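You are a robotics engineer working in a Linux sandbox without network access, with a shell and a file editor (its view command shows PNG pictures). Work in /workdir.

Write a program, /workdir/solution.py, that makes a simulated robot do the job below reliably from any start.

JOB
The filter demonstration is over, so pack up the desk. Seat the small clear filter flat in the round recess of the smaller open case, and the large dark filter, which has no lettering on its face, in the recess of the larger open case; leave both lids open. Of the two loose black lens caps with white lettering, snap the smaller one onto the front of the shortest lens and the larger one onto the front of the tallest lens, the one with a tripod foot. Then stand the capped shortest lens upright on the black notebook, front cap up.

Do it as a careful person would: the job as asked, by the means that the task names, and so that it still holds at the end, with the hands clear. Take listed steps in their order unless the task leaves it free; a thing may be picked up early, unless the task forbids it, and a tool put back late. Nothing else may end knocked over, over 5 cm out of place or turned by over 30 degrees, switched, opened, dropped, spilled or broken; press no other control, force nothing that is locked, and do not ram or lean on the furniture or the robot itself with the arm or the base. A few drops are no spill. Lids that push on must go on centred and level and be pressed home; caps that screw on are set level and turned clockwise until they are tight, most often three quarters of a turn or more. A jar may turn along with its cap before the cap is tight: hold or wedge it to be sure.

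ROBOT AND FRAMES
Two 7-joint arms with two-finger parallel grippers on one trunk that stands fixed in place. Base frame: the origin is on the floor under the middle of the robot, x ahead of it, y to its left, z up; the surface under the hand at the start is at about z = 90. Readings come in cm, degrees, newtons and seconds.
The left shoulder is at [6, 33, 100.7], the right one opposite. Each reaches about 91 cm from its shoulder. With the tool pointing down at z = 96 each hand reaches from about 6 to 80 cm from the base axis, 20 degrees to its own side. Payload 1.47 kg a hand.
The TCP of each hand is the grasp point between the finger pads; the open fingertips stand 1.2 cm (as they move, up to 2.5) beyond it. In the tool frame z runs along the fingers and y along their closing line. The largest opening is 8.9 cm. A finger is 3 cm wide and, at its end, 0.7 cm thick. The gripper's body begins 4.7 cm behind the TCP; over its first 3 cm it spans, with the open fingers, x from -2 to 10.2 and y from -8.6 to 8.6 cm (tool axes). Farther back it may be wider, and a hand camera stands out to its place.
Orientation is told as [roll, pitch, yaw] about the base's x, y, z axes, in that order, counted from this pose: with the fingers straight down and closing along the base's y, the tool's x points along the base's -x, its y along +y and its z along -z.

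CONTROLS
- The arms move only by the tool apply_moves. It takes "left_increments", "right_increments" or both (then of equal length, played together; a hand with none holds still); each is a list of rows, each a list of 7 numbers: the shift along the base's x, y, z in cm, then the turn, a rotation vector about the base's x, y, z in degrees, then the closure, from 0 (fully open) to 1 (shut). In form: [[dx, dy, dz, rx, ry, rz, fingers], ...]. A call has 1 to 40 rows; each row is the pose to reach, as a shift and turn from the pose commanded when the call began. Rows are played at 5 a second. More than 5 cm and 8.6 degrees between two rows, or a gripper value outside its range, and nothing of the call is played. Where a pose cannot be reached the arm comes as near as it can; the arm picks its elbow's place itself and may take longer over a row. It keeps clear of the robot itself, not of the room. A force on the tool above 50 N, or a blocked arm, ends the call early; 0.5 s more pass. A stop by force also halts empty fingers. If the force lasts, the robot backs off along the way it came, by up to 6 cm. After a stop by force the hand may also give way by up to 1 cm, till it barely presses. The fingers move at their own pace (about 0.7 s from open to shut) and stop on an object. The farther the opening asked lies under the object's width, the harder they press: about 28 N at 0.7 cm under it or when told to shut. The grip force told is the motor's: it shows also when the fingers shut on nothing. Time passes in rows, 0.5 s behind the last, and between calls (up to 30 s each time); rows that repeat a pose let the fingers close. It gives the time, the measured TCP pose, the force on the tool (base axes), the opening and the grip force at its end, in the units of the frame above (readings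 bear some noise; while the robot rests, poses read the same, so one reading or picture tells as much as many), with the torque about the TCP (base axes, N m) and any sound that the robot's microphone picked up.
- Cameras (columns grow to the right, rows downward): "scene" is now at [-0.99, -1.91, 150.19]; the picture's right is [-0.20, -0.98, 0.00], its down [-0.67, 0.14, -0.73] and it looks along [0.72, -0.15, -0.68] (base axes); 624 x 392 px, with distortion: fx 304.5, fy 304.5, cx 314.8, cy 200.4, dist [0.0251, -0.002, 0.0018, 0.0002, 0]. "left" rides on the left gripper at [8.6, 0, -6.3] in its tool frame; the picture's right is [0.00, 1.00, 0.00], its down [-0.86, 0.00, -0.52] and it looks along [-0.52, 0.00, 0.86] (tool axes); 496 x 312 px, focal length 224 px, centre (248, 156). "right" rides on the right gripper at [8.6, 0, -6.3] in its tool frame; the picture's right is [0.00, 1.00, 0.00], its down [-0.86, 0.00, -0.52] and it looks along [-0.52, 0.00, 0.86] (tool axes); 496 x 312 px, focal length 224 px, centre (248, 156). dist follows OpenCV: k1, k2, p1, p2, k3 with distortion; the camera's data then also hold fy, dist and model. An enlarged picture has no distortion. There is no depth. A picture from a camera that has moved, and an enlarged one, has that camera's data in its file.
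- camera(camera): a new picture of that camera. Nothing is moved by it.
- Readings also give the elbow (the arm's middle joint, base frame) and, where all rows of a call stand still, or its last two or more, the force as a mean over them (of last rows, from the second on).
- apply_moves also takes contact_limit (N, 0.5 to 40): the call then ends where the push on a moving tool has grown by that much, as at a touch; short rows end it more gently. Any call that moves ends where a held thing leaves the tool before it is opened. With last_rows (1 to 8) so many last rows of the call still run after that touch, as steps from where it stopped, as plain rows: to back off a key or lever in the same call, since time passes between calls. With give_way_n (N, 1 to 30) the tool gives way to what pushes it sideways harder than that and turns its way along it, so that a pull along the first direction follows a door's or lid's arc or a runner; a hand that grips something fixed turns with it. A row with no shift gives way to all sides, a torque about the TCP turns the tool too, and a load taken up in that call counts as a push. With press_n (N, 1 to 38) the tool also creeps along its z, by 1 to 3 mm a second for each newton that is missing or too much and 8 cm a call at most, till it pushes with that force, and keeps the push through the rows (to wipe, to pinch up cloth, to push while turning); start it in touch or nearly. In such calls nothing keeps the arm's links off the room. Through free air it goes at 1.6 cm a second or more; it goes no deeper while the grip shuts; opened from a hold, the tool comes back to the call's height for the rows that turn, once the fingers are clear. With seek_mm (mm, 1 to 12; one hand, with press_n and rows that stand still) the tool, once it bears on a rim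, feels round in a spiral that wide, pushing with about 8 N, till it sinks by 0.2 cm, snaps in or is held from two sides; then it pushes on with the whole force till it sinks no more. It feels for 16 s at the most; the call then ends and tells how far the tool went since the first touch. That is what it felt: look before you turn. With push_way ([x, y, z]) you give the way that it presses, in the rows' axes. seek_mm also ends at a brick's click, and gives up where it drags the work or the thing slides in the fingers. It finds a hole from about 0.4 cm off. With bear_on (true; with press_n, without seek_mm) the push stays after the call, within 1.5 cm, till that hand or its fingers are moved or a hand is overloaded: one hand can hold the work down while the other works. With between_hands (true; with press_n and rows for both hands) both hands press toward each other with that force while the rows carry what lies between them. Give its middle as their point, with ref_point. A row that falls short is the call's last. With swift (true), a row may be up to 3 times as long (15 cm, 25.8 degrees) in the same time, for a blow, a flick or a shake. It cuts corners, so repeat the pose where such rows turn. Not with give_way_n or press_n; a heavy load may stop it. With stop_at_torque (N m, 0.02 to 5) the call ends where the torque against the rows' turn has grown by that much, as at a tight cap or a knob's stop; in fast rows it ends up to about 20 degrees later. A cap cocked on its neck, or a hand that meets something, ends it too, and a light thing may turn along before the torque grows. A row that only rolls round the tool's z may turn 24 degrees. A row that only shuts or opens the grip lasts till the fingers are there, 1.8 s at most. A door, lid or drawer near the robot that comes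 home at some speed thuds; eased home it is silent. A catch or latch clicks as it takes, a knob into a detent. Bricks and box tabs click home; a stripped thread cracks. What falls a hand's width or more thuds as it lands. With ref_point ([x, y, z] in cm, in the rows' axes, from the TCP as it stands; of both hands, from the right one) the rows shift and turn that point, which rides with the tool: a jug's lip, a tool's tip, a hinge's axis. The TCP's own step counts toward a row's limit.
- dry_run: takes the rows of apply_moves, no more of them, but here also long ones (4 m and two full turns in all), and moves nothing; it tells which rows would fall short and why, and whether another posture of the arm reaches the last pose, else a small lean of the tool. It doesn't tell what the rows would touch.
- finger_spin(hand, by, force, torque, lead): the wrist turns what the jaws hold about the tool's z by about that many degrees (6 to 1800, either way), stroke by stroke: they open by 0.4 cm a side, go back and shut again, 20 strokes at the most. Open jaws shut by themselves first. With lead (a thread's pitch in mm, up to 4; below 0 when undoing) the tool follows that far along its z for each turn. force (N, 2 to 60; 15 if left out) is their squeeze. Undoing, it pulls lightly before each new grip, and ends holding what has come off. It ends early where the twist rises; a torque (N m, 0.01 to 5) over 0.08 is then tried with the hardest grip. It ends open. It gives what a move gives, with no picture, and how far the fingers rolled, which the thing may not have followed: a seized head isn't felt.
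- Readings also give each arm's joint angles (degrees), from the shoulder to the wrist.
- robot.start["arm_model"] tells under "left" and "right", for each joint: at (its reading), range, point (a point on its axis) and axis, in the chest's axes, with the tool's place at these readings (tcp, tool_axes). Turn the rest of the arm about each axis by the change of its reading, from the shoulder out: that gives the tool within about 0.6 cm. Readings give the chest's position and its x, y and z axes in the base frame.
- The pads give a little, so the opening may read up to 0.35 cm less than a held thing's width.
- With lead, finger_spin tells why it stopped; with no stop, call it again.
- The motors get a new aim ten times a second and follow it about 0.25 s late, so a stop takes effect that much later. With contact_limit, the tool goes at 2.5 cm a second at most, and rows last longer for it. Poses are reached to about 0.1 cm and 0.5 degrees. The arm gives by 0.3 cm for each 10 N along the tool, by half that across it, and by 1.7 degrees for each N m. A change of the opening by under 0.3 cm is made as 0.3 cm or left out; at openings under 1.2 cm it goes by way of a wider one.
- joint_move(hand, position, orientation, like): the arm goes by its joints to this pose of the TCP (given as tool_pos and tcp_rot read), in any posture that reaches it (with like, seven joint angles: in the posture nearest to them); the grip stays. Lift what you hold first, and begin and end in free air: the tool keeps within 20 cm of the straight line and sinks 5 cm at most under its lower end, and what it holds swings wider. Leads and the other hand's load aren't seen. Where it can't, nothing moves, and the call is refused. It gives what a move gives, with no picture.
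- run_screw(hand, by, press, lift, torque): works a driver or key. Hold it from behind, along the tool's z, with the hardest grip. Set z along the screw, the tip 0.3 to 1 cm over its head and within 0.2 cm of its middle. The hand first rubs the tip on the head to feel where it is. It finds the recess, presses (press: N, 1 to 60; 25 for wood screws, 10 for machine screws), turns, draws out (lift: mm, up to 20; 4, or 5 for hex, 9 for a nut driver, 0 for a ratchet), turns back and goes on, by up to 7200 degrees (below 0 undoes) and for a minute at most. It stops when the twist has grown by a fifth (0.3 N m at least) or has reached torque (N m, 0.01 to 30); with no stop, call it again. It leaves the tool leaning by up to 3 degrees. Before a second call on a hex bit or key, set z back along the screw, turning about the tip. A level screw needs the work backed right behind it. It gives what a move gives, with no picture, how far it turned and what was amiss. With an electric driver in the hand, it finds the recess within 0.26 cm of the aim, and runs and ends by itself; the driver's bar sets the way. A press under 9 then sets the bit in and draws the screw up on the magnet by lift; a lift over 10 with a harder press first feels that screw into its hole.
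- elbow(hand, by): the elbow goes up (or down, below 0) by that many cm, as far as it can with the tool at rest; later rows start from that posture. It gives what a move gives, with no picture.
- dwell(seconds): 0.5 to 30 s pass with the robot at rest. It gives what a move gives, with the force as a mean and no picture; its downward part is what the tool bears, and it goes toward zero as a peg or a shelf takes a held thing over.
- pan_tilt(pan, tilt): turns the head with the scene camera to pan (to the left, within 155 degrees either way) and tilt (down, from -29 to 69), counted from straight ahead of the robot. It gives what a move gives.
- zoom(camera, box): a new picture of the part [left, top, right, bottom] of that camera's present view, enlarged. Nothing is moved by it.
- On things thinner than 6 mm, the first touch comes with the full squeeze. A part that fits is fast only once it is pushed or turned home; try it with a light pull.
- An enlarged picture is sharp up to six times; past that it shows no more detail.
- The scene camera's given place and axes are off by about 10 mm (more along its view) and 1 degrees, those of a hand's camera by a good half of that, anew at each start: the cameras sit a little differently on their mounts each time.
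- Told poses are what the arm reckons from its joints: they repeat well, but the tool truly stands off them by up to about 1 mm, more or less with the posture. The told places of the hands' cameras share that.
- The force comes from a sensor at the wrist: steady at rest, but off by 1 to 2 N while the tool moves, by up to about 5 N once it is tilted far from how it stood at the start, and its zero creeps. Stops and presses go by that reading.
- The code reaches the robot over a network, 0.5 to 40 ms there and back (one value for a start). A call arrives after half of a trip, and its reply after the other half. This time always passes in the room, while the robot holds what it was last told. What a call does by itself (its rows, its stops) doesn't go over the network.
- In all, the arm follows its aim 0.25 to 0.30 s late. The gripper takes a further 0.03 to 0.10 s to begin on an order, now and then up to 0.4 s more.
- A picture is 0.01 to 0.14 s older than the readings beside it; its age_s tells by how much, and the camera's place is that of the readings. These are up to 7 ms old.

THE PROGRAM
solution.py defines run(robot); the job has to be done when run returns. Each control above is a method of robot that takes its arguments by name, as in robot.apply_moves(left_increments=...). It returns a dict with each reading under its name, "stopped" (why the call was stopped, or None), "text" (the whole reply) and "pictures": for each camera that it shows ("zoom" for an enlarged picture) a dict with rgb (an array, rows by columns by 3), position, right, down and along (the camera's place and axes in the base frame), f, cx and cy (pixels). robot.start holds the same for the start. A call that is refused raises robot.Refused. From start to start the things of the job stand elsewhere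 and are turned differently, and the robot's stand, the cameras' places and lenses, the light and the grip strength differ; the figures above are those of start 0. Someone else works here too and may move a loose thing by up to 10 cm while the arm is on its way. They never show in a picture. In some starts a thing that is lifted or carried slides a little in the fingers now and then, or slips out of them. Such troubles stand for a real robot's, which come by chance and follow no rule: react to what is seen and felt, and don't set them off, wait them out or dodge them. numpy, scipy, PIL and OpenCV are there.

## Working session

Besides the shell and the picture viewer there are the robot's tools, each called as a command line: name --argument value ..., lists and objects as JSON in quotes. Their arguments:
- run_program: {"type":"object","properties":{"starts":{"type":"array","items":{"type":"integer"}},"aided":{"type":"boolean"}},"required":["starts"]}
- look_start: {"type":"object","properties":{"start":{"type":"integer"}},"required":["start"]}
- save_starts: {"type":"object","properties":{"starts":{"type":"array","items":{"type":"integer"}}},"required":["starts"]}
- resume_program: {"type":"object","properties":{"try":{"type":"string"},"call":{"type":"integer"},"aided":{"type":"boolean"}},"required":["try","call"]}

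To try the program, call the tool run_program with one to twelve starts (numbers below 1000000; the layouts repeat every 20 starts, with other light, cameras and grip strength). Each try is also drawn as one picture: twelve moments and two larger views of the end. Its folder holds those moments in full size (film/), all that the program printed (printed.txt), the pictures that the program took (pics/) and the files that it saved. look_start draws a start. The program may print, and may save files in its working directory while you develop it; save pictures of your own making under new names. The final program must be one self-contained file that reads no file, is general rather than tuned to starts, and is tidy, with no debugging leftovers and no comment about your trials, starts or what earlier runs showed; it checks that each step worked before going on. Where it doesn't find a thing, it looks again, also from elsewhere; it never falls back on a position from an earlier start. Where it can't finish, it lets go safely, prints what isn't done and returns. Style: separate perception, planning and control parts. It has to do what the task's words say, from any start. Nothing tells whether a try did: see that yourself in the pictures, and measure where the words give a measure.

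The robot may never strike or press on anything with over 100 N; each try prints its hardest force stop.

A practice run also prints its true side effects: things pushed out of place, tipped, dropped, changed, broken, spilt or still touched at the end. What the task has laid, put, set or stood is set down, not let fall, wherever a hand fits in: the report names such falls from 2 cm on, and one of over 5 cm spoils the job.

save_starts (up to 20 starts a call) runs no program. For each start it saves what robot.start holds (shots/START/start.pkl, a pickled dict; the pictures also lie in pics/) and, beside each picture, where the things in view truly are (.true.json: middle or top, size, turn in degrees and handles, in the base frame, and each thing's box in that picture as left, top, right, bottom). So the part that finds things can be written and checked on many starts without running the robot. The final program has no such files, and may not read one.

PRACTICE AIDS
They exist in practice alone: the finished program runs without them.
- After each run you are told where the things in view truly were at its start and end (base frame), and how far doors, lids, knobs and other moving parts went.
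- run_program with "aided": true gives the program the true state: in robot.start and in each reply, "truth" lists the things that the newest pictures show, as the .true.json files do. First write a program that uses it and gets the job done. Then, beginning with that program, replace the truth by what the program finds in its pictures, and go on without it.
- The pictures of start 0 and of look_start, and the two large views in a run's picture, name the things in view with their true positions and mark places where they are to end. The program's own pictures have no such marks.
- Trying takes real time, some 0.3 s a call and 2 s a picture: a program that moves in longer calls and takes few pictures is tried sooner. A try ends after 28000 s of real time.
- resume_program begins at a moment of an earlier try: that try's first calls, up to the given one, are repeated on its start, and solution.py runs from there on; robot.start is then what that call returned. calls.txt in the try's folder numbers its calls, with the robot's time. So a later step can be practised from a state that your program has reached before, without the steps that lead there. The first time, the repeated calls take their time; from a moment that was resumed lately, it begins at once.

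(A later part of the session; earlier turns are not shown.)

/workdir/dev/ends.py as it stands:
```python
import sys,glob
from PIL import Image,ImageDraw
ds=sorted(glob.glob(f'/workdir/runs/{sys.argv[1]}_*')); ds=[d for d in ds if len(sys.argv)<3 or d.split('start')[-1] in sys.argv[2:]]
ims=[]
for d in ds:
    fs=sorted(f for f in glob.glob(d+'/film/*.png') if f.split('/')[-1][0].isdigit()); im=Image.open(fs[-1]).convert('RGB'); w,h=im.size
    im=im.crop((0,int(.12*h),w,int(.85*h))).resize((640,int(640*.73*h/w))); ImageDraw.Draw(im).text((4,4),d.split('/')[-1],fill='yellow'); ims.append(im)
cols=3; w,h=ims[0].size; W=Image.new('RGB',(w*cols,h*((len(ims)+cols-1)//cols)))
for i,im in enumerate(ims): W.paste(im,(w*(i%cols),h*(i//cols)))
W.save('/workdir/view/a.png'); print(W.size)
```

run_program --starts '[2000,2001,2002,2003,2004,2005,2006,2007,2008,2009]'

```text
start 2000: the program ran to its end; ended at 1026 s after 663 calls; force stops 0; side effects: none; picture: runs/065_start2000/film.png
truly, at the start (base frame, cm): 58mm UV filter middle [42.4, -4.5, 90.3], turned -67.0 degrees; 58mm UV filter case top [59.4, 1.5, 90.3], turned 147.0 degrees; 77mm polarizing filter middle [34.0, -13.0, 90.2], turned -90.0 degrees; 77mm polarizing filter case top [49.0, -13.0, 90.3], turned 90.0 degrees; standard prime lens middle [43.0, -26.0, 93.6], turned -90.0 degrees; telephoto zoom lens middle [47.0, 15.0, 101.5], turned -90.0 degrees; standard prime rear cap middle [43.0, -26.0, 90.7], turned -90.0 degrees; notebook middle [47.0, -43.0, 90.6], turned -90.0 degrees; telephoto lens focus ring middle [47.0, 15.0, 107.3], turned to 0.0 degrees (shut 0.0, open 110.0); telephoto lens zoom ring middle [47.0, 15.0, 102.5], turned to 0.0 degrees (shut 0.0, open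 80.0); tripod collar middle [47.0, 13.6, 97.2], turned to 0.0 degrees (shut 0.0, open 90.0); telephoto zoom front cap middle [33.0, 15.0, 90.4], turned -90.0 degrees; telephoto zoom rear cap middle [47.0, 15.0, 90.7], turned -90.0 degrees; standard lens focus ring middle [43.0, -26.0, 94.9], turned to 0.0 degrees (shut 0.0, open 110.0); 77mm polarizer ring middle [34.0, -13.0, 90.6], turned to -0.0 degrees (shut 0.0, open 360.0); standard prime front cap middle [32.0, -29.0, 90.4], turned -90.0 degrees
truly, at the end (base frame, cm): 58mm UV filter middle [59.3, 1.6, 90.7], turned -31.0 degrees; 58mm UV filter case top [59.4, 1.5, 90.3], turned 148.0 degrees; 77mm polarizing filter middle [49.1, -12.8, 90.5], turned -93.0 degrees; 77mm polarizing filter case top [49.1, -12.9, 90.3], turned 89.0 degrees; standard prime lens middle [47.1, -42.9, 94.9], turned -93.0 degrees; telephoto zoom lens middle [47.1, 14.9, 101.5], turned -90.0 degrees; standard prime rear cap middle [47.1, -42.9, 92.0], turned -93.0 degrees; notebook middle [47.0, -43.0, 90.6], turned -90.0 degrees
truly, parts that move: telephoto lens focus ring turns from 0 (shut) to 110 (open) degrees: 0 at the start, 0 to 0 on the way, 0 at the end; telephoto lens zoom ring turns from 0 (shut) to 80 (open) degrees: 0 at the start, 0 to 0 on the way, 0 at the end; tripod collar turns from 0 (shut) to 90 (open) degrees: 0 at the start, 0 to 0 on the way, 0 at the end; standard lens focus ring turns from 0 (shut) to 110 (open) degrees: 0 at the start, 0 to 0.2 on the way, 0.2 at the end; 77mm polarizer ring turns from 0 (shut) to 360 (open) degrees: -0 at the start, -0.4 to -0 on the way, -0.2 at the end; 58mm neutral density filter case lid turns from 0 (shut) to 175 (open) degrees: -0 at the start, -0 to -0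 on the way, -0 at the end; 77mm polarizing filter case lid turns from 0 (shut) to 175 (open) degrees: 175 at the start, 175 to 175 on the way, 175 at the end; 58mm UV filter case lid turns from 0 (shut) to 175 (open) degrees: 175 at the start, 175 to 175 on the way, 175 at the end

start 2001: the program ran to its end; ended at 861 s after 561 calls; force stops 0; side effects: none; picture: runs/065_start2001/film.png
truly, at the start (base frame, cm): 58mm UV filter middle [40.9, 9.9, 90.3], turned 38.0 degrees; 58mm UV filter case top [57.7, 16.7, 90.3], turned 83.0 degrees; 77mm polarizing filter middle [44.0, 2.0, 90.2], turned -90.0 degrees; 77mm polarizing filter case top [59.0, 2.0, 90.3], turned 90.0 degrees; standard prime lens middle [53.0, -11.0, 93.6], turned -90.0 degrees; telephoto zoom lens middle [57.0, 30.0, 101.5], turned -90.0 degrees; standard prime rear cap middle [53.0, -11.0, 90.7], turned -90.0 degrees; notebook middle [57.0, -28.0, 90.6], turned -90.0 degrees; telephoto lens focus ring middle [57.0, 30.0, 107.3], turned to 0.0 degrees (shut 0.0, open 110.0); standard lens focus ring middle [53.0, -11.0, 94.9], turned to 0.0 degrees (shut 0.0, open 110.0); telephoto lens zoom ring middle [57.0, 30.0, 102.5], turned to 0.0 degrees (shut 0.0, open 80.0); standard prime front cap middle [42.0, -14.0, 90.4], turned -90.0 degrees; 77mm polarizer ring middle [44.0, 2.0, 90.6], turned to -0.0 degrees (shut 0.0, open 360.0); tripod collar middle [57.0, 28.6, 97.2], turned to 0.0 degrees (shut 0.0, open 90.0); telephoto zoom front cap middle [43.0, 30.0, 90.4], turned -90.0 degrees; 58mm UV filter case middle [57.7, 16.7, 90.4], turned 83.0 degrees
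truly, at the end (base frame, cm): 58mm UV filter middle [56.6, 14.0, 90.7], turned 31.0 degrees; 58mm UV filter case top [56.5, 14.0, 90.3], turned 84.0 degrees; 77mm polarizing filter middle [59.0, 2.1, 90.5], turned -60.0 degrees; 77mm polarizing filter case top [59.0, 2.1, 90.3], turned 90.0 degrees; standard prime lens middle [57.3, -28.0, 94.9], turned -90.0 degrees; telephoto zoom lens middle [57.0, 30.0, 101.5], turned -90.0 degrees; standard prime rear cap middle [57.3, -28.0, 92.0], turned -90.0 degrees; notebook middle [57.0, -28.0, 90.6], turned -90.0 degrees
truly, parts that move: telephoto lens focus ring turns from 0 (shut) to 110 (open) degrees: 0 at the start, 0 to 0 on the way, 0 at the end; standard lens focus ring turns from 0 (shut) to 110 (open) degrees: 0 at the start, 0 to 0 on the way, 0 at the end; telephoto lens zoom ring turns from 0 (shut) to 80 (open) degrees: 0 at the start, 0 to 0 on the way, 0 at the end; 77mm polarizer ring turns from 0 (shut) to 360 (open) degrees: -0 at the start, -2.6 to -0 on the way, -2.6 at the end; tripod collar turns from 0 (shut) to 90 (open) degrees: 0 at the start, 0 to 0 on the way, 0 at the end; 58mm UV filter case lid turns from 0 (shut) to 175 (open) degrees: 175 at the start, 175 to 175 on the way, 175 at the end; 77mm polarizing filter case lid turns from 0 (shut) to 175 (open) degrees: 175 at the start, 175 to 175 on the way, 175 at the end; 58mm neutral density filter case lid turns from 0 (shut) to 175 (open) degrees: -0 at the start, -0 to -0 on the way, -0 at the end

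start 2002: the program ran to its end; ended at 782 s after 527 calls; force stops 0; side effects: none; picture: runs/065_start2002/film.png
truly, at the start (base frame, cm): 58mm UV filter middle [42.3, 10.9, 90.3], turned -146.0 degrees; 58mm UV filter case top [66.3, 20.4, 90.3], turned -94.0 degrees; 77mm polarizing filter middle [39.0, 2.0, 90.2], turned -90.0 degrees; 77mm polarizing filter case top [54.0, 2.0, 90.3], turned 90.0 degrees; standard prime lens middle [48.0, -11.0, 93.6], turned -90.0 degrees; telephoto zoom lens middle [52.0, 30.0, 101.5], turned -90.0 degrees; standard prime rear cap middle [48.0, -11.0, 90.7], turned -90.0 degrees; notebook middle [51.1, -26.7, 90.6], turned -87.0 degrees; telephoto lens focus ring middle [52.0, 30.0, 107.3], turned to 0.0 degrees (shut 0.0, open 110.0); telephoto lens zoom ring middle [52.0, 30.0, 102.5], turned to 0.0 degrees (shut 0.0, open 80.0); standard lens focus ring middle [48.0, -11.0, 94.9], turned to 0.0 degrees (shut 0.0, open 110.0); standard prime front cap middle [37.0, -14.0, 90.4], turned -90.0 degrees; tripod collar middle [52.0, 28.6, 97.2], turned to 0.0 degrees (shut 0.0, open 90.0); telephoto zoom front cap middle [38.0, 30.0, 90.4], turned -90.0 degrees; 77mm polarizer ring middle [39.0, 2.0, 90.6], turned to -0.0 degrees (shut 0.0, open 360.0); telephoto zoom rear cap middle [52.0, 30.0, 90.7], turned -90.0 degrees
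truly, at the end (base frame, cm): 58mm UV filter middle [66.3, 20.5, 90.7], turned -144.0 degrees; 58mm UV filter case top [66.3, 20.4, 90.3], turned -93.0 degrees; 77mm polarizing filter middle [54.0, 2.1, 90.5], turned -61.0 degrees; 77mm polarizing filter case top [54.0, 2.0, 90.3], turned 90.0 degrees; standard prime lens middle [51.3, -26.7, 94.9], turned -90.0 degrees; telephoto zoom lens middle [52.1, 30.1, 101.5], turned -90.0 degrees; standard prime rear cap middle [51.3, -26.7, 92.0], turned -90.0 degrees; notebook middle [51.1, -26.7, 90.6], turned -87.0 degrees
truly, parts that move: telephoto lens focus ring turns from 0 (shut) to 110 (open) degrees: 0 at the start, 0 to 0 on the way, 0 at the end; telephoto lens zoom ring turns from 0 (shut) to 80 (open) degrees: 0 at the start, 0 to 0 on the way, 0 at the end; standard lens focus ring turns from 0 (shut) to 110 (open) degrees: 0 at the start, 0 to 0 on the way, 0 at the end; tripod collar turns from 0 (shut) to 90 (open) degrees: 0 at the start, 0 to 0 on the way, 0 at the end; 77mm polarizer ring turns from 0 (shut) to 360 (open) degrees: -0 at the start, -0.6 to -0 on the way, -0.6 at the end; 77mm polarizing filter case lid turns from 0 (shut) to 175 (open) degrees: 175 at the start, 175 to 175 on the way, 175 at the end; 58mm UV filter case lid turns from 0 (shut) to 175 (open) degrees: 175 at the start, 175 to 175 on the way, 175 at the end; 58mm polarizing filter case lid turns from 0 (shut) to 175 (open) degrees: -0 at the start, -0 to -0 on the way, -0 at the end

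start 2003: the program ran to its end; ended at 967 s after 628 calls; force stops 0; side effects: none; picture: runs/065_start2003/film.png
truly, at the start (base frame, cm): 58mm UV filter middle [37.3, 16.5, 90.3], turned -123.0 degrees; 58mm UV filter case top [59.4, 16.4, 90.3], turned -141.0 degrees; 77mm polarizing filter middle [44.0, 7.0, 90.2], turned -90.0 degrees; 77mm polarizing filter case top [59.0, 7.3, 90.9], turned 90.0 degrees; standard prime lens middle [53.0, -6.0, 93.6], turned -90.0 degrees; telephoto zoom lens middle [57.0, 35.0, 101.5], turned -90.0 degrees; standard prime rear cap middle [53.0, -6.0, 90.7], turned -90.0 degrees; notebook middle [57.0, -23.0, 90.6], turned -90.0 degrees; standard lens focus ring middle [53.0, -6.0, 94.9], turned to 0.0 degrees (shut 0.0, open 110.0); telephoto lens focus ring middle [57.0, 35.0, 107.3], turned to 0.0 degrees (shut 0.0, open 110.0); standard prime front cap middle [42.0, -9.0, 90.4], turned -90.0 degrees; telephoto lens zoom ring middle [57.0, 35.0, 102.5], turned to 0.0 degrees (shut 0.0, open 80.0); 77mm polarizer ring middle [44.0, 7.0, 90.6], turned to -0.0 degrees (shut 0.0, open 360.0); telephoto zoom front cap middle [43.0, 35.0, 90.4], turned -90.0 degrees; 77mm polarizing filter case middle [59.0, 7.3, 90.9], turned 90.0 degrees; tripod collar middle [57.0, 33.6, 97.2], turned to 0.0 degrees (shut 0.0, open 90.0)
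truly, at the end (base frame, cm): 58mm UV filter middle [59.5, 16.5, 90.7], turned -119.0 degrees; 58mm UV filter case top [59.5, 16.5, 90.3], turned -140.0 degrees; 77mm polarizing filter middle [58.3, 5.7, 90.5], turned -45.0 degrees; 77mm polarizing filter case top [58.4, 5.7, 90.3], turned 90.0 degrees; standard prime lens middle [57.4, -23.0, 94.9], turned -89.0 degrees; telephoto zoom lens middle [57.1, 34.9, 101.5], turned -90.0 degrees; standard prime rear cap middle [57.4, -23.0, 92.0], turned -89.0 degrees; notebook middle [57.0, -23.0, 90.6], turned -90.0 degrees
truly, parts that move: standard lens focus ring turns from 0 (shut) to 110 (open) degrees: 0 at the start, 0 to 0 on the way, 0 at the end; telephoto lens focus ring turns from 0 (shut) to 110 (open) degrees: 0 at the start, 0 to 0 on the way, 0 at the end; telephoto lens zoom ring turns from 0 (shut) to 80 (open) degrees: 0 at the start, 0 to 0 on the way, 0 at the end; 77mm polarizer ring turns from 0 (shut) to 360 (open) degrees: -0 at the start, -0.3 to -0 on the way, -0.3 at the end; tripod collar turns from 0 (shut) to 90 (open) degrees: 0 at the start, 0 to 0 on the way, 0 at the end; 77mm polarizing filter case lid turns from 0 (shut) to 175 (open) degrees: 175 at the start, 175 to 175 on the way, 175 at the end; 58mm neutral density filter case lid turns from 0 (shut) to 175 (open) degrees: -0 at the start, -0 to -0 on the way, -0 at the end; 58mm UV filter case lid turns from 0 (shut) to 175 (open) degrees: 175 at the start, 175 to 175 on the way, 175 at the end

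start 2004: the program ran to its end; ended at 791 s after 519 calls; force stops 0; side effects: none; picture: runs/065_start2004/film.png
truly, at the start (base frame, cm): 58mm UV filter middle [42.2, 4.5, 90.3], turned 61.0 degrees; 58mm UV filter case top [65.7, 1.0, 90.3], turned 129.0 degrees; 77mm polarizing filter middle [34.0, -8.0, 90.2], turned -90.0 degrees; 77mm polarizing filter case top [49.0, -8.0, 90.3], turned 90.0 degrees; standard prime lens middle [43.0, -21.0, 93.6], turned -90.0 degrees; telephoto zoom lens middle [47.0, 20.0, 101.5], turned -90.0 degrees; standard prime rear cap middle [43.0, -21.0, 90.7], turned -90.0 degrees; notebook middle [46.2, -38.9, 90.6], turned -5.0 degrees; telephoto lens focus ring middle [47.0, 20.0, 107.3], turned to 0.0 degrees (shut 0.0, open 110.0); telephoto lens zoom ring middle [47.0, 20.0, 102.5], turned to 0.0 degrees (shut 0.0, open 80.0); standard lens focus ring middle [43.0, -21.0, 94.9], turned to 0.0 degrees (shut 0.0, open 110.0); tripod collar middle [47.0, 18.6, 97.2], turned to 0.0 degrees (shut 0.0, open 90.0); standard prime front cap middle [32.0, -24.0, 90.4], turned -90.0 degrees; telephoto zoom front cap middle [33.0, 20.0, 90.4], turned -90.0 degrees; 77mm polarizer ring middle [34.0, -8.0, 90.6], turned to -0.0 degrees (shut 0.0, open 360.0); telephoto zoom rear cap middle [47.0, 20.0, 90.7], turned -90.0 degrees
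truly, at the end (base frame, cm): 58mm UV filter middle [65.7, 1.2, 90.7], turned 120.0 degrees; 58mm UV filter case top [65.7, 1.1, 90.3], turned 129.0 degrees; 77mm polarizing filter middle [49.0, -8.0, 90.5], turned -103.0 degrees; 77mm polarizing filter case top [49.1, -8.0, 90.3], turned 90.0 degrees; standard prime lens middle [46.8, -38.7, 94.9], turned -85.0 degrees; telephoto zoom lens middle [47.0, 20.0, 101.5], turned -90.0 degrees; standard prime rear cap middle [46.8, -38.7, 92.0], turned -85.0 degrees; notebook middle [46.2, -38.9, 90.6], turned -5.0 degrees
truly, parts that move: telephoto lens focus ring turns from 0 (shut) to 110 (open) degrees: 0 at the start, 0 to 0 on the way, 0 at the end; telephoto lens zoom ring turns from 0 (shut) to 80 (open) degrees: 0 at the start, 0 to 0 on the way, 0 at the end; standard lens focus ring turns from 0 (shut) to 110 (open) degrees: 0 at the start, 0 to 0 on the way, 0 at the end; tripod collar turns from 0 (shut) to 90 (open) degrees: 0 at the start, 0 to 0 on the way, 0 at the end; 77mm polarizer ring turns from 0 (shut) to 360 (open) degrees: -0 at the start, -0.6 to -0 on the way, -0.4 at the end; 77mm polarizing filter case lid turns from 0 (shut) to 175 (open) degrees: 175 at the start, 175 to 175 on the way, 175 at the end; wide lens focus ring turns from 0 (shut) to 110 (open) degrees: 0 at the start, 0 to 0 on the way, 0 at the end; 58mm UV filter case lid turns from 0 (shut) to 175 (open) degrees: 175 at the start, 175 to 175 on the way, 175 at the end

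start 2005: the program ran to its end; ended at 826 s after 525 calls; force stops 0; side effects: none; picture: runs/065_start2005/film.png
truly, at the start (base frame, cm): 58mm UV filter middle [32.8, 3.6, 90.3], turned 166.0 degrees; 58mm UV filter case top [55.9, 14.8, 90.3], turned 65.0 degrees; 77mm polarizing filter middle [39.0, -3.0, 90.2], turned -90.0 degrees; 77mm polarizing filter case top [54.0, -3.0, 90.3], turned 90.0 degrees; standard prime lens middle [48.0, -16.0, 93.6], turned -90.0 degrees; telephoto zoom lens middle [52.0, 25.0, 101.5], turned -90.0 degrees; standard prime rear cap middle [48.0, -16.0, 90.7], turned -90.0 degrees; notebook middle [52.0, -33.0, 90.6], turned -90.0 degrees; telephoto lens focus ring middle [52.0, 25.0, 107.3], turned to 0.0 degrees (shut 0.0, open 110.0); telephoto lens zoom ring middle [52.0, 25.0, 102.5], turned to 0.0 degrees (shut 0.0, open 80.0); tripod collar middle [52.0, 23.6, 97.2], turned to 0.0 degrees (shut 0.0, open 90.0); standard lens focus ring middle [48.0, -16.0, 94.9], turned to 0.0 degrees (shut 0.0, open 110.0); telephoto zoom front cap middle [38.0, 25.0, 90.4], turned -90.0 degrees; standard prime front cap middle [37.0, -19.0, 90.4], turned -90.0 degrees; 77mm polarizer ring middle [39.0, -3.0, 90.6], turned to -0.0 degrees (shut 0.0, open 360.0); telephoto zoom rear cap middle [52.0, 25.0, 90.7], turned -90.0 degrees
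truly, at the end (base frame, cm): 58mm UV filter middle [57.5, 10.9, 90.7], turned -157.0 degrees; 58mm UV filter case top [57.6, 10.9, 90.3], turned 66.0 degrees; 77mm polarizing filter middle [54.1, -2.9, 90.5], turned -62.0 degrees; 77mm polarizing filter case top [54.1, -3.0, 90.3], turned 89.0 degrees; standard prime lens middle [52.3, -33.2, 94.9], turned -93.0 degrees; telephoto zoom lens middle [52.1, 25.1, 101.5], turned -90.0 degrees; standard prime rear cap middle [52.3, -33.2, 92.0], turned -93.0 degrees; notebook middle [52.0, -33.0, 90.6], turned -90.0 degrees
truly, parts that move: telephoto lens focus ring turns from 0 (shut) to 110 (open) degrees: 0 at the start, 0 to 0 on the way, 0 at the end; telephoto lens zoom ring turns from 0 (shut) to 80 (open) degrees: 0 at the start, 0 to 0 on the way, 0 at the end; tripod collar turns from 0 (shut) to 90 (open) degrees: 0 at the start, 0 to 0 on the way, 0 at the end; standard lens focus ring turns from 0 (shut) to 110 (open) degrees: 0 at the start, 0 to 0 on the way, 0 at the end; 77mm polarizer ring turns from 0 (shut) to 360 (open) degrees: -0 at the start, -0.1 to -0 on the way, -0.1 at the end; 58mm UV filter case lid turns from 0 (shut) to 175 (open) degrees: 175 at the start, 175 to 175 on the way, 175 at the end; 77mm polarizing filter case lid turns from 0 (shut) to 175 (open) degrees: 175 at the start, 175 to 175 on the way, 175 at the end; 58mm neutral density filter case lid turns from 0 (shut) to 175 (open) degrees: -0 at the start, -0 to -0 on the way, -0 at the end

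start 2006: the program ran to its end; ended at 916 s after 591 calls; force stops 0; side effects: none; picture: runs/065_start2006/film.png
truly, at the start (base frame, cm): 58mm UV filter middle [39.4, 10.6, 90.3], turned 168.0 degrees; 58mm UV filter case top [62.4, 14.8, 90.3], turned 168.0 degrees; 77mm polarizing filter middle [39.0, -8.0, 90.2], turned -90.0 degrees; 77mm polarizing filter case top [54.0, -8.0, 90.3], turned 90.0 degrees; standard prime lens middle [48.0, -21.0, 93.6], turned -90.0 degrees; telephoto zoom lens middle [52.0, 20.0, 101.5], turned -90.0 degrees; standard prime rear cap middle [48.0, -21.0, 90.7], turned -90.0 degrees; notebook middle [52.0, -38.0, 90.6], turned -90.0 degrees; telephoto lens focus ring middle [52.0, 20.0, 107.3], turned to 0.0 degrees (shut 0.0, open 110.0); telephoto lens zoom ring middle [52.0, 20.0, 102.5], turned to 0.0 degrees (shut 0.0, open 80.0); tripod collar middle [52.0, 18.6, 97.2], turned to 0.0 degrees (shut 0.0, open 90.0); standard lens focus ring middle [48.0, -21.0, 94.9], turned to 0.0 degrees (shut 0.0, open 110.0); telephoto zoom front cap middle [38.0, 20.0, 90.4], turned -90.0 degrees; standard prime front cap middle [37.0, -24.0, 90.4], turned -90.0 degrees; 77mm polarizer ring middle [39.0, -8.0, 90.6], turned to -0.0 degrees (shut 0.0, open 360.0); telephoto zoom rear cap middle [52.0, 20.0, 90.7], turned -90.0 degrees
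truly, at the end (base frame, cm): 58mm UV filter middle [65.3, 14.8, 90.7], turned 135.0 degrees; 58mm UV filter case top [65.2, 14.7, 90.3], turned 168.0 degrees; 77mm polarizing filter middle [54.0, -7.9, 90.5], turned -92.0 degrees; 77mm polarizing filter case top [54.1, -7.9, 90.3], turned 90.0 degrees; standard prime lens middle [52.3, -38.1, 94.9], turned -93.0 degrees; telephoto zoom lens middle [52.1, 20.0, 101.5], turned -90.0 degrees; standard prime rear cap middle [52.3, -38.1, 92.0], turned -93.0 degrees; notebook middle [52.0, -38.0, 90.6], turned -90.0 degrees
truly, parts that move: telephoto lens focus ring turns from 0 (shut) to 110 (open) degrees: 0 at the start, 0 to 0 on the way, 0 at the end; telephoto lens zoom ring turns from 0 (shut) to 80 (open) degrees: 0 at the start, 0 to 0 on the way, 0 at the end; tripod collar turns from 0 (shut) to 90 (open) degrees: 0 at the start, 0 to 0 on the way, 0 at the end; standard lens focus ring turns from 0 (shut) to 110 (open) degrees: 0 at the start, 0 to 0 on the way, 0 at the end; 77mm polarizer ring turns from 0 (shut) to 360 (open) degrees: -0 at the start, -0.5 to -0 on the way, -0.5 at the end; 77mm polarizing filter case lid turns from 0 (shut) to 175 (open) degrees: 175 at the start, 175 to 175 on the way, 175 at the end; 58mm UV filter case lid turns from 0 (shut) to 175 (open) degrees: 175 at the start, 175 to 175 on the way, 175 at the end; 58mm neutral density filter case lid turns from 0 (shut) to 175 (open) degrees: -0 at the start, -0 to -0 on the way, -0 at the end

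start 2007: the program ran to its end; ended at 925 s after 581 calls; force stops 0; side effects: none; picture: runs/065_start2007/film.png
truly, at the start (base frame, cm): 58mm UV filter middle [39.7, 3.7, 90.3], turned -165.0 degrees; 58mm UV filter case top [72.5, 11.3, 90.7], turned -43.0 degrees; 77mm polarizing filter middle [44.0, -3.0, 90.2], turned -90.0 degrees; 77mm polarizing filter case top [58.9, -3.1, 90.6], turned 91.0 degrees; standard prime lens middle [53.0, -16.0, 93.6], turned -90.0 degrees; telephoto zoom lens middle [57.0, 25.0, 101.5], turned -90.0 degrees; standard prime rear cap middle [53.0, -16.0, 90.7], turned -90.0 degrees; notebook middle [57.0, -33.0, 90.6], turned -90.0 degrees; telephoto lens focus ring middle [57.0, 25.0, 107.3], turned to 0.0 degrees (shut 0.0, open 110.0); telephoto lens zoom ring middle [57.0, 25.0, 102.5], turned to 0.0 degrees (shut 0.0, open 80.0); standard lens focus ring middle [53.0, -16.0, 94.9], turned to 0.0 degrees (shut 0.0, open 110.0); standard prime front cap middle [42.0, -19.0, 90.4], turned -90.0 degrees; tripod collar middle [57.0, 23.6, 97.2], turned to 0.0 degrees (shut 0.0, open 90.0); 77mm polarizer ring middle [44.0, -3.0, 90.6], turned to 0.0 degrees (shut 0.0, open 360.0); telephoto zoom front cap middle [43.0, 25.0, 90.4], turned -90.0 degrees; telephoto zoom rear cap middle [57.0, 25.0, 90.7], turned -90.0 degrees
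truly, at the end (base frame, cm): 58mm UV filter middle [70.9, 15.1, 90.7], turned -129.0 degrees; 58mm UV filter case top [71.0, 15.0, 90.3], turned -39.0 degrees; 77mm polarizing filter middle [58.4, -2.3, 90.5], turned -62.0 degrees; 77mm polarizing filter case top [58.5, -2.4, 90.3], turned 96.0 degrees; standard prime lens middle [57.2, -33.1, 94.9], turned -90.0 degrees; telephoto zoom lens middle [57.0, 25.0, 101.5], turned -90.0 degrees; standard prime rear cap middle [57.2, -33.1, 92.0], turned -90.0 degrees; notebook middle [57.0, -33.0, 90.6], turned -90.0 degrees
truly, parts that move: telephoto lens focus ring turns from 0 (shut) to 110 (open) degrees: 0 at the start, 0 to 0 on the way, 0 at the end; telephoto lens zoom ring turns from 0 (shut) to 80 (open) degrees: 0 at the start, 0 to 0 on the way, 0 at the end; standard lens focus ring turns from 0 (shut) to 110 (open) degrees: 0 at the start, 0 to 0 on the way, 0 at the end; tripod collar turns from 0 (shut) to 90 (open) degrees: 0 at the start, 0 to 0 on the way, 0 at the end; 77mm polarizer ring turns from 0 (shut) to 360 (open) degrees: 0 at the start, -0.3 to 0 on the way, -0.3 at the end; 58mm UV filter case lid turns from 0 (shut) to 175 (open) degrees: 175 at the start, 175 to 175 on the way, 175 at the end; 77mm polarizing filter case lid turns from 0 (shut) to 175 (open) degrees: 175 at the start, 175 to 175 on the way, 175 at the end; 58mm neutral density filter case lid turns from 0 (shut) to 175 (open) degrees: -0 at the start, -0 to -0 on the way, -0 at the end

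start 2008: the program ran to its end; ended at 1348 s after 868 calls; force stops 0; side effects: none; picture: runs/065_start2008/film.png
truly, at the start (base frame, cm): 58mm UV filter middle [38.0, 14.7, 90.3], turned 99.0 degrees; 58mm UV filter case top [67.1, 19.5, 90.3], turned 164.0 degrees; 77mm polarizing filter middle [34.0, -3.0, 90.2], turned -90.0 degrees; 77mm polarizing filter case top [49.0, -3.0, 90.3], turned 90.0 degrees; standard prime lens middle [43.0, -16.0, 93.6], turned -90.0 degrees; telephoto zoom lens middle [47.0, 25.0, 101.5], turned -90.0 degrees; standard prime rear cap middle [43.0, -16.0, 90.7], turned -90.0 degrees; notebook middle [47.0, -33.0, 90.6], turned -90.0 degrees; telephoto lens focus ring middle [47.0, 25.0, 107.3], turned to 0.0 degrees (shut 0.0, open 110.0); telephoto lens zoom ring middle [47.0, 25.0, 102.5], turned to 0.0 degrees (shut 0.0, open 80.0); tripod collar middle [47.0, 23.6, 97.2], turned to 0.0 degrees (shut 0.0, open 90.0); standard lens focus ring middle [43.0, -16.0, 94.9], turned to 0.0 degrees (shut 0.0, open 110.0); telephoto zoom front cap middle [33.0, 25.0, 90.4], turned -90.0 degrees; standard prime front cap middle [32.0, -19.0, 90.4], turned -90.0 degrees; telephoto zoom rear cap middle [47.0, 25.0, 90.7], turned -90.0 degrees; 77mm polarizer ring middle [34.0, -3.0, 90.6], turned to -0.0 degrees (shut 0.0, open 360.0)
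truly, at the end (base frame, cm): 58mm UV filter middle [67.1, 19.5, 90.7], turned 146.0 degrees; 58mm UV filter case top [67.1, 19.5, 90.3], turned 164.0 degrees; 77mm polarizing filter middle [49.0, -2.7, 90.5], turned -76.0 degrees; 77mm polarizing filter case top [49.1, -2.8, 90.3], turned 89.0 degrees; standard prime lens middle [47.1, -33.0, 94.9], turned -95.0 degrees; telephoto zoom lens middle [47.0, 25.0, 101.5], turned -90.0 degrees; standard prime rear cap middle [47.1, -33.1, 92.0], turned -95.0 degrees; notebook middle [47.0, -33.0, 90.6], turned -90.0 degrees
truly, parts that move: telephoto lens focus ring turns from 0 (shut) to 110 (open) degrees: 0 at the start, 0 to 0 on the way, 0 at the end; telephoto lens zoom ring turns from 0 (shut) to 80 (open) degrees: 0 at the start, 0 to 0 on the way, 0 at the end; tripod collar turns from 0 (shut) to 90 (open) degrees: 0 at the start, 0 to 0 on the way, 0 at the end; standard lens focus ring turns from 0 (shut) to 110 (open) degrees: 0 at the start, 0 to 0 on the way, 0 at the end; 77mm polarizer ring turns from 0 (shut) to 360 (open) degrees: -0 at the start, -8.2 to -0 on the way, -8.2 at the end; 77mm polarizing filter case lid turns from 0 (shut) to 175 (open) degrees: 175 at the start, 175 to 175 on the way, 175 at the end; 58mm neutral density filter case lid turns from 0 (shut) to 175 (open) degrees: -0 at the start, -0 to -0 on the way, -0 at the end; 58mm polarizing filter case lid turns from 0 (shut) to 175 (open) degrees: -0 at the start, -0 to -0 on the way, -0 at the end
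Not done: putting the large cap on the tall lens; the left hand finds no clear way.

start 2009: the program ran to its end; ended at 998 s after 660 calls; force stops 0; side effects: none; picture: runs/065_start2009/film.png
truly, at the start (base frame, cm): 58mm UV filter middle [18.3, 47.3, 90.3], turned 4.0 degrees; 77mm polarizing filter middle [33.2, 36.1, 90.2], turned -45.0 degrees; 77mm polarizing filter case top [43.8, 46.7, 90.3], turned 135.0 degrees; standard prime lens middle [48.8, 33.3, 93.6], turned -45.0 degrees; telephoto zoom lens middle [22.6, 65.1, 101.5], turned -45.0 degrees; standard prime rear cap middle [48.8, 33.3, 90.7], turned -45.0 degrees; notebook middle [65.0, 23.7, 90.6], turned -142.0 degrees; telephoto lens focus ring middle [22.6, 65.1, 107.3], turned to 0.0 degrees (shut 0.0, open 110.0); telephoto lens zoom ring middle [22.6, 65.1, 102.5], turned to 0.0 degrees (shut 0.0, open 80.0); tripod collar middle [23.6, 64.1, 97.2], turned to 0.0 degrees (shut 0.0, open 90.0); telephoto zoom front cap middle [12.7, 55.2, 90.4], turned -45.0 degrees; telephoto zoom rear cap middle [22.6, 65.1, 90.7], turned -45.0 degrees; standard prime front cap middle [43.1, 23.4, 90.4], turned -45.0 degrees
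truly, at the end (base frame, cm): 58mm UV filter middle [33.4, 72.4, 90.7], turned 52.0 degrees; 77mm polarizing filter middle [43.7, 46.8, 90.5], turned 3.0 degrees; 77mm polarizing filter case top [43.8, 46.8, 90.3], turned 134.0 degrees; standard prime lens middle [64.9, 23.7, 94.9], turned -44.0 degrees; telephoto zoom lens middle [22.7, 65.1, 101.5], turned -45.0 degrees; standard prime rear cap middle [64.9, 23.7, 92.0], turned -44.0 degrees; notebook middle [65.0, 23.7, 90.6], turned -142.0 degrees; telephoto zoom front cap middle [22.7, 65.1, 112.3], turned -46.0 degrees; telephoto lens focus ring middle [22.7, 65.1, 107.3], turned to 0.0 degrees (shut 0.0, open 110.0); telephoto lens zoom ring middle [22.7, 65.1, 102.5], turned to 0.0 degrees (shut 0.0, open 80.0); tripod collar middle [23.7, 64.2, 97.2], turned to 0.0 degrees (shut 0.0, open 90.0); telephoto zoom rear cap middle [22.7, 65.1, 90.7], turned -45.0 degrees; 58mm UV filter case middle [33.5, 72.3, 90.4], turned 175.0 degrees
truly, parts that move: telephoto lens focus ring turns from 0 (shut) to 110 (open) degrees: 0 at the start, 0 to 0 on the way, 0 at the end; telephoto lens zoom ring turns from 0 (shut) to 80 (open) degrees: 0 at the start, 0 to 0 on the way, 0 at the end; tripod collar turns from 0 (shut) to 90 (open) degrees: 0 at the start, 0 to 0 on the way, 0 at the end; standard lens focus ring turns from 0 (shut) to 110 (open) degrees: 0 at the start, 0 to 0 on the way, 0 at the end; 77mm polarizing filter case lid turns from 0 (shut) to 175 (open) degrees: 175 at the start, 175 to 175 on the way, 175 at the end; 77mm polarizer ring turns from 0 (shut) to 360 (open) degrees: -0 at the start, -1.3 to -0 on the way, -0.5 at the end; 58mm neutral density filter case lid turns from 0 (shut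) to 175 (open) degrees: -0 at the start, -0 to -0 on the way, -0 at the end; 58mm UV filter case lid turns from 0 (shut) to 175 (open) degrees: 175 at the start, 175 to 175 on the way, 175 at the end
```

```bash
cd /workdir; python3 dev/ends.py 065; ls runs/065_start2008; cat runs/065_start2008/printed.txt | tail -20
```

```text
(1920, 1168)
calls.txt
film
film.png
pics
printed.txt
solution.py
Not done: putting the large cap on the tall lens; the left hand finds no clear way.
```

View /workdir/view/a.png

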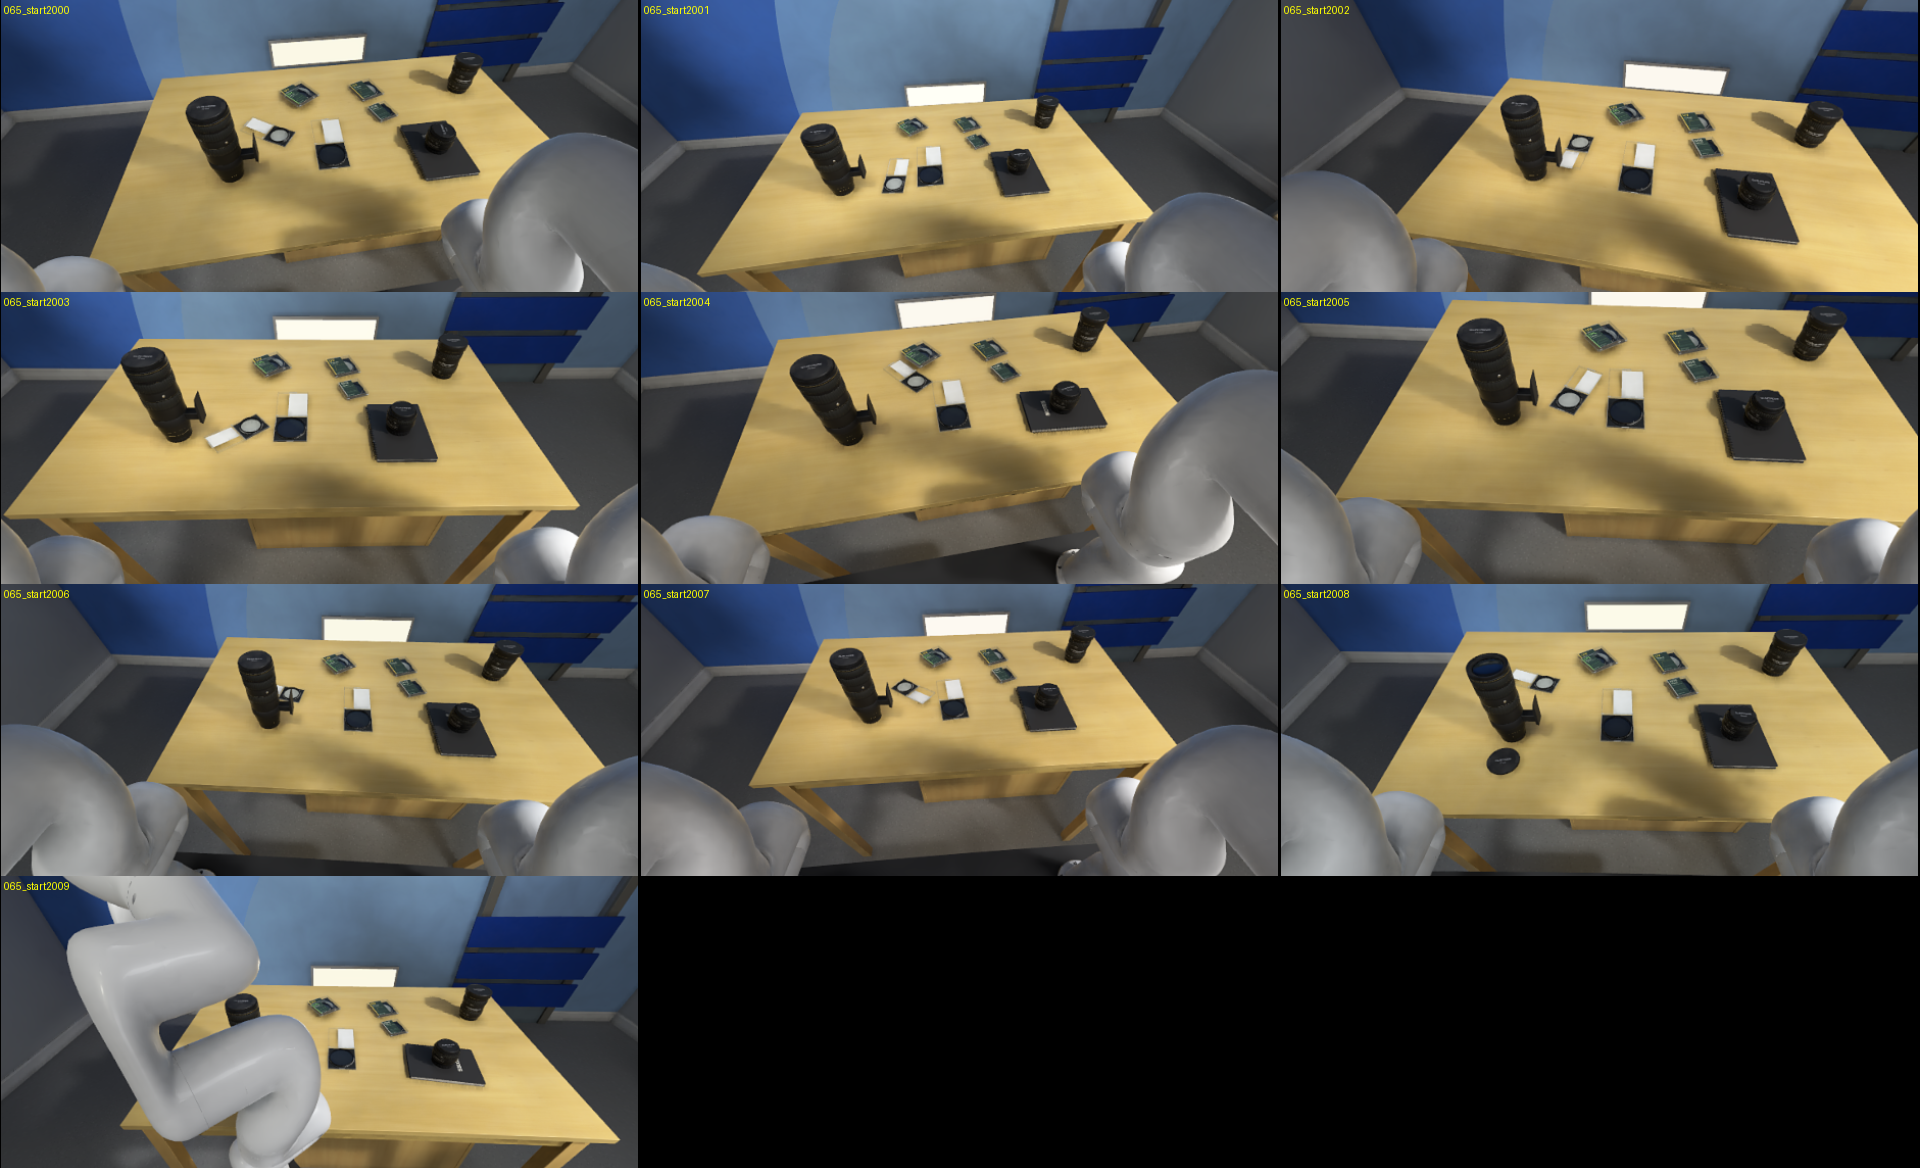

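```bash
cd /workdir; wc -l runs/065_start2008/calls.txt; cut -c1-170 runs/065_start2008/calls.txt | awk 'NR>130' | head -150
```

```text
868 runs/065_start2008/calls.txt
131 235.9 s zoom
132 240.5 s apply_moves
133 241.2 s apply_moves
134 241.3 s zoom
135 244.6 s apply_moves
136 245.6 s apply_moves
137 247.5 s joint_move
138 247.6 s zoom
139 249.6 s joint_move
140 252.8 s apply_moves
141 252.8 s zoom
142 257.4 s apply_moves
143 258.2 s apply_moves
144 258.2 s zoom
145 261.4 s apply_moves
146 262.4 s apply_moves
147 264.3 s joint_move
148 264.4 s zoom
149 266.5 s joint_move
150 269.5 s apply_moves
151 269.5 s zoom
152 274.1 s apply_moves
153 276.5 s apply_moves
154 276.5 s zoom
155 277.6 s apply_moves
156 282.2 s apply_moves
157 283.6 s apply_moves
158 283.6 s zoom
159 284.8 s apply_moves
160 286.5 s apply_moves
161 287.5 s apply_moves
162 290.2 s apply_moves
163 291.0 s apply_moves
164 291.7 s apply_moves
165 292.5 s apply_moves
166 293.2 s apply_moves
167 294.0 s apply_moves
168 294.7 s apply_moves
169 296.1 s apply_moves
170 297.2 s apply_moves
171 298.2 s apply_moves
172 299.1 s apply_moves
173 302.3 s apply_moves
174 303.5 s apply_moves
175 304.9 s joint_move
176 304.9 s zoom
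177 307.0 s joint_move
178 310.1 s apply_moves
179 310.2 s zoom
180 314.8 s apply_moves
181 315.5 s apply_moves
182 315.6 s zoom
183 318.8 s apply_moves
184 319.8 s apply_moves
185 321.7 s joint_move
186 321.7 s zoom
187 323.9 s joint_move
188 327.1 s apply_moves
189 327.1 s zoom
190 331.7 s apply_moves
191 332.4 s apply_moves
192 332.4 s zoom
193 335.8 s apply_moves
194 336.8 s apply_moves
195 338.7 s joint_move
196 338.7 s zoom
197 340.8 s joint_move
198 344.0 s apply_moves
199 344.0 s zoom
200 348.6 s apply_moves
201 349.4 s apply_moves
202 349.4 s zoom
203 352.7 s apply_moves
204 353.6 s apply_moves
205 355.7 s joint_move
206 355.7 s zoom
207 357.7 s joint_move
208 360.7 s apply_moves
209 360.7 s zoom
210 365.3 s apply_moves
211 367.7 s apply_moves
212 367.7 s zoom
213 368.9 s apply_moves
214 371.6 s apply_moves
215 371.6 s zoom
216 372.8 s apply_moves
217 374.8 s apply_moves
218 375.7 s apply_moves
219 380.0 s apply_moves
220 380.7 s apply_moves
221 381.5 s apply_moves
222 383.4 s apply_moves
223 384.3 s apply_moves
224 385.3 s apply_moves
225 389.3 s apply_moves
226 389.3 s zoom
227 391.1 s apply_moves
228 392.0 s apply_moves
229 394.5 s apply_moves
230 395.3 s apply_moves
231 397.9 s apply_moves
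232 399.0 s apply_moves
233 399.8 s apply_moves
234 400.5 s apply_moves
235 403.1 s apply_moves
236 404.2 s apply_moves
237 405.0 s apply_moves
238 407.3 s apply_moves
239 408.2 s apply_moves
240 409.0 s apply_moves
241 411.4 s apply_moves
242 412.3 s apply_moves
243 413.1 s apply_moves
244 415.0 s apply_moves
245 415.9 s apply_moves
246 416.7 s apply_moves
247 417.4 s apply_moves
248 418.6 s apply_moves
249 419.3 s apply_moves
250 420.1 s apply_moves
251 420.8 s apply_moves
252 421.6 s apply_moves
253 422.3 s apply_moves
254 423.1 s apply_moves
255 424.2 s apply_moves
256 425.2 s apply_moves
257 426.1 s apply_moves
258 426.9 s apply_moves
259 430.0 s apply_moves
260 434.6 s apply_moves
261 435.9 s apply_moves
262 437.1 s apply_moves
263 437.8 s apply_moves
264 439.0 s apply_moves
265 439.7 s apply_moves
266 442.3 s apply_moves
267 443.4 s apply_moves
268 444.6 s apply_moves
269 445.6 s apply_moves
270 448.7 s apply_moves
271 450.1 s apply_moves
272 451.8 s joint_move
273 451.8 s zoom
274 453.9 s joint_move
275 457.1 s apply_moves
276 457.1 s zoom
277 461.7 s apply_moves
278 462.5 s apply_moves
279 462.5 s zoom
280 465.8 s apply_moves
```

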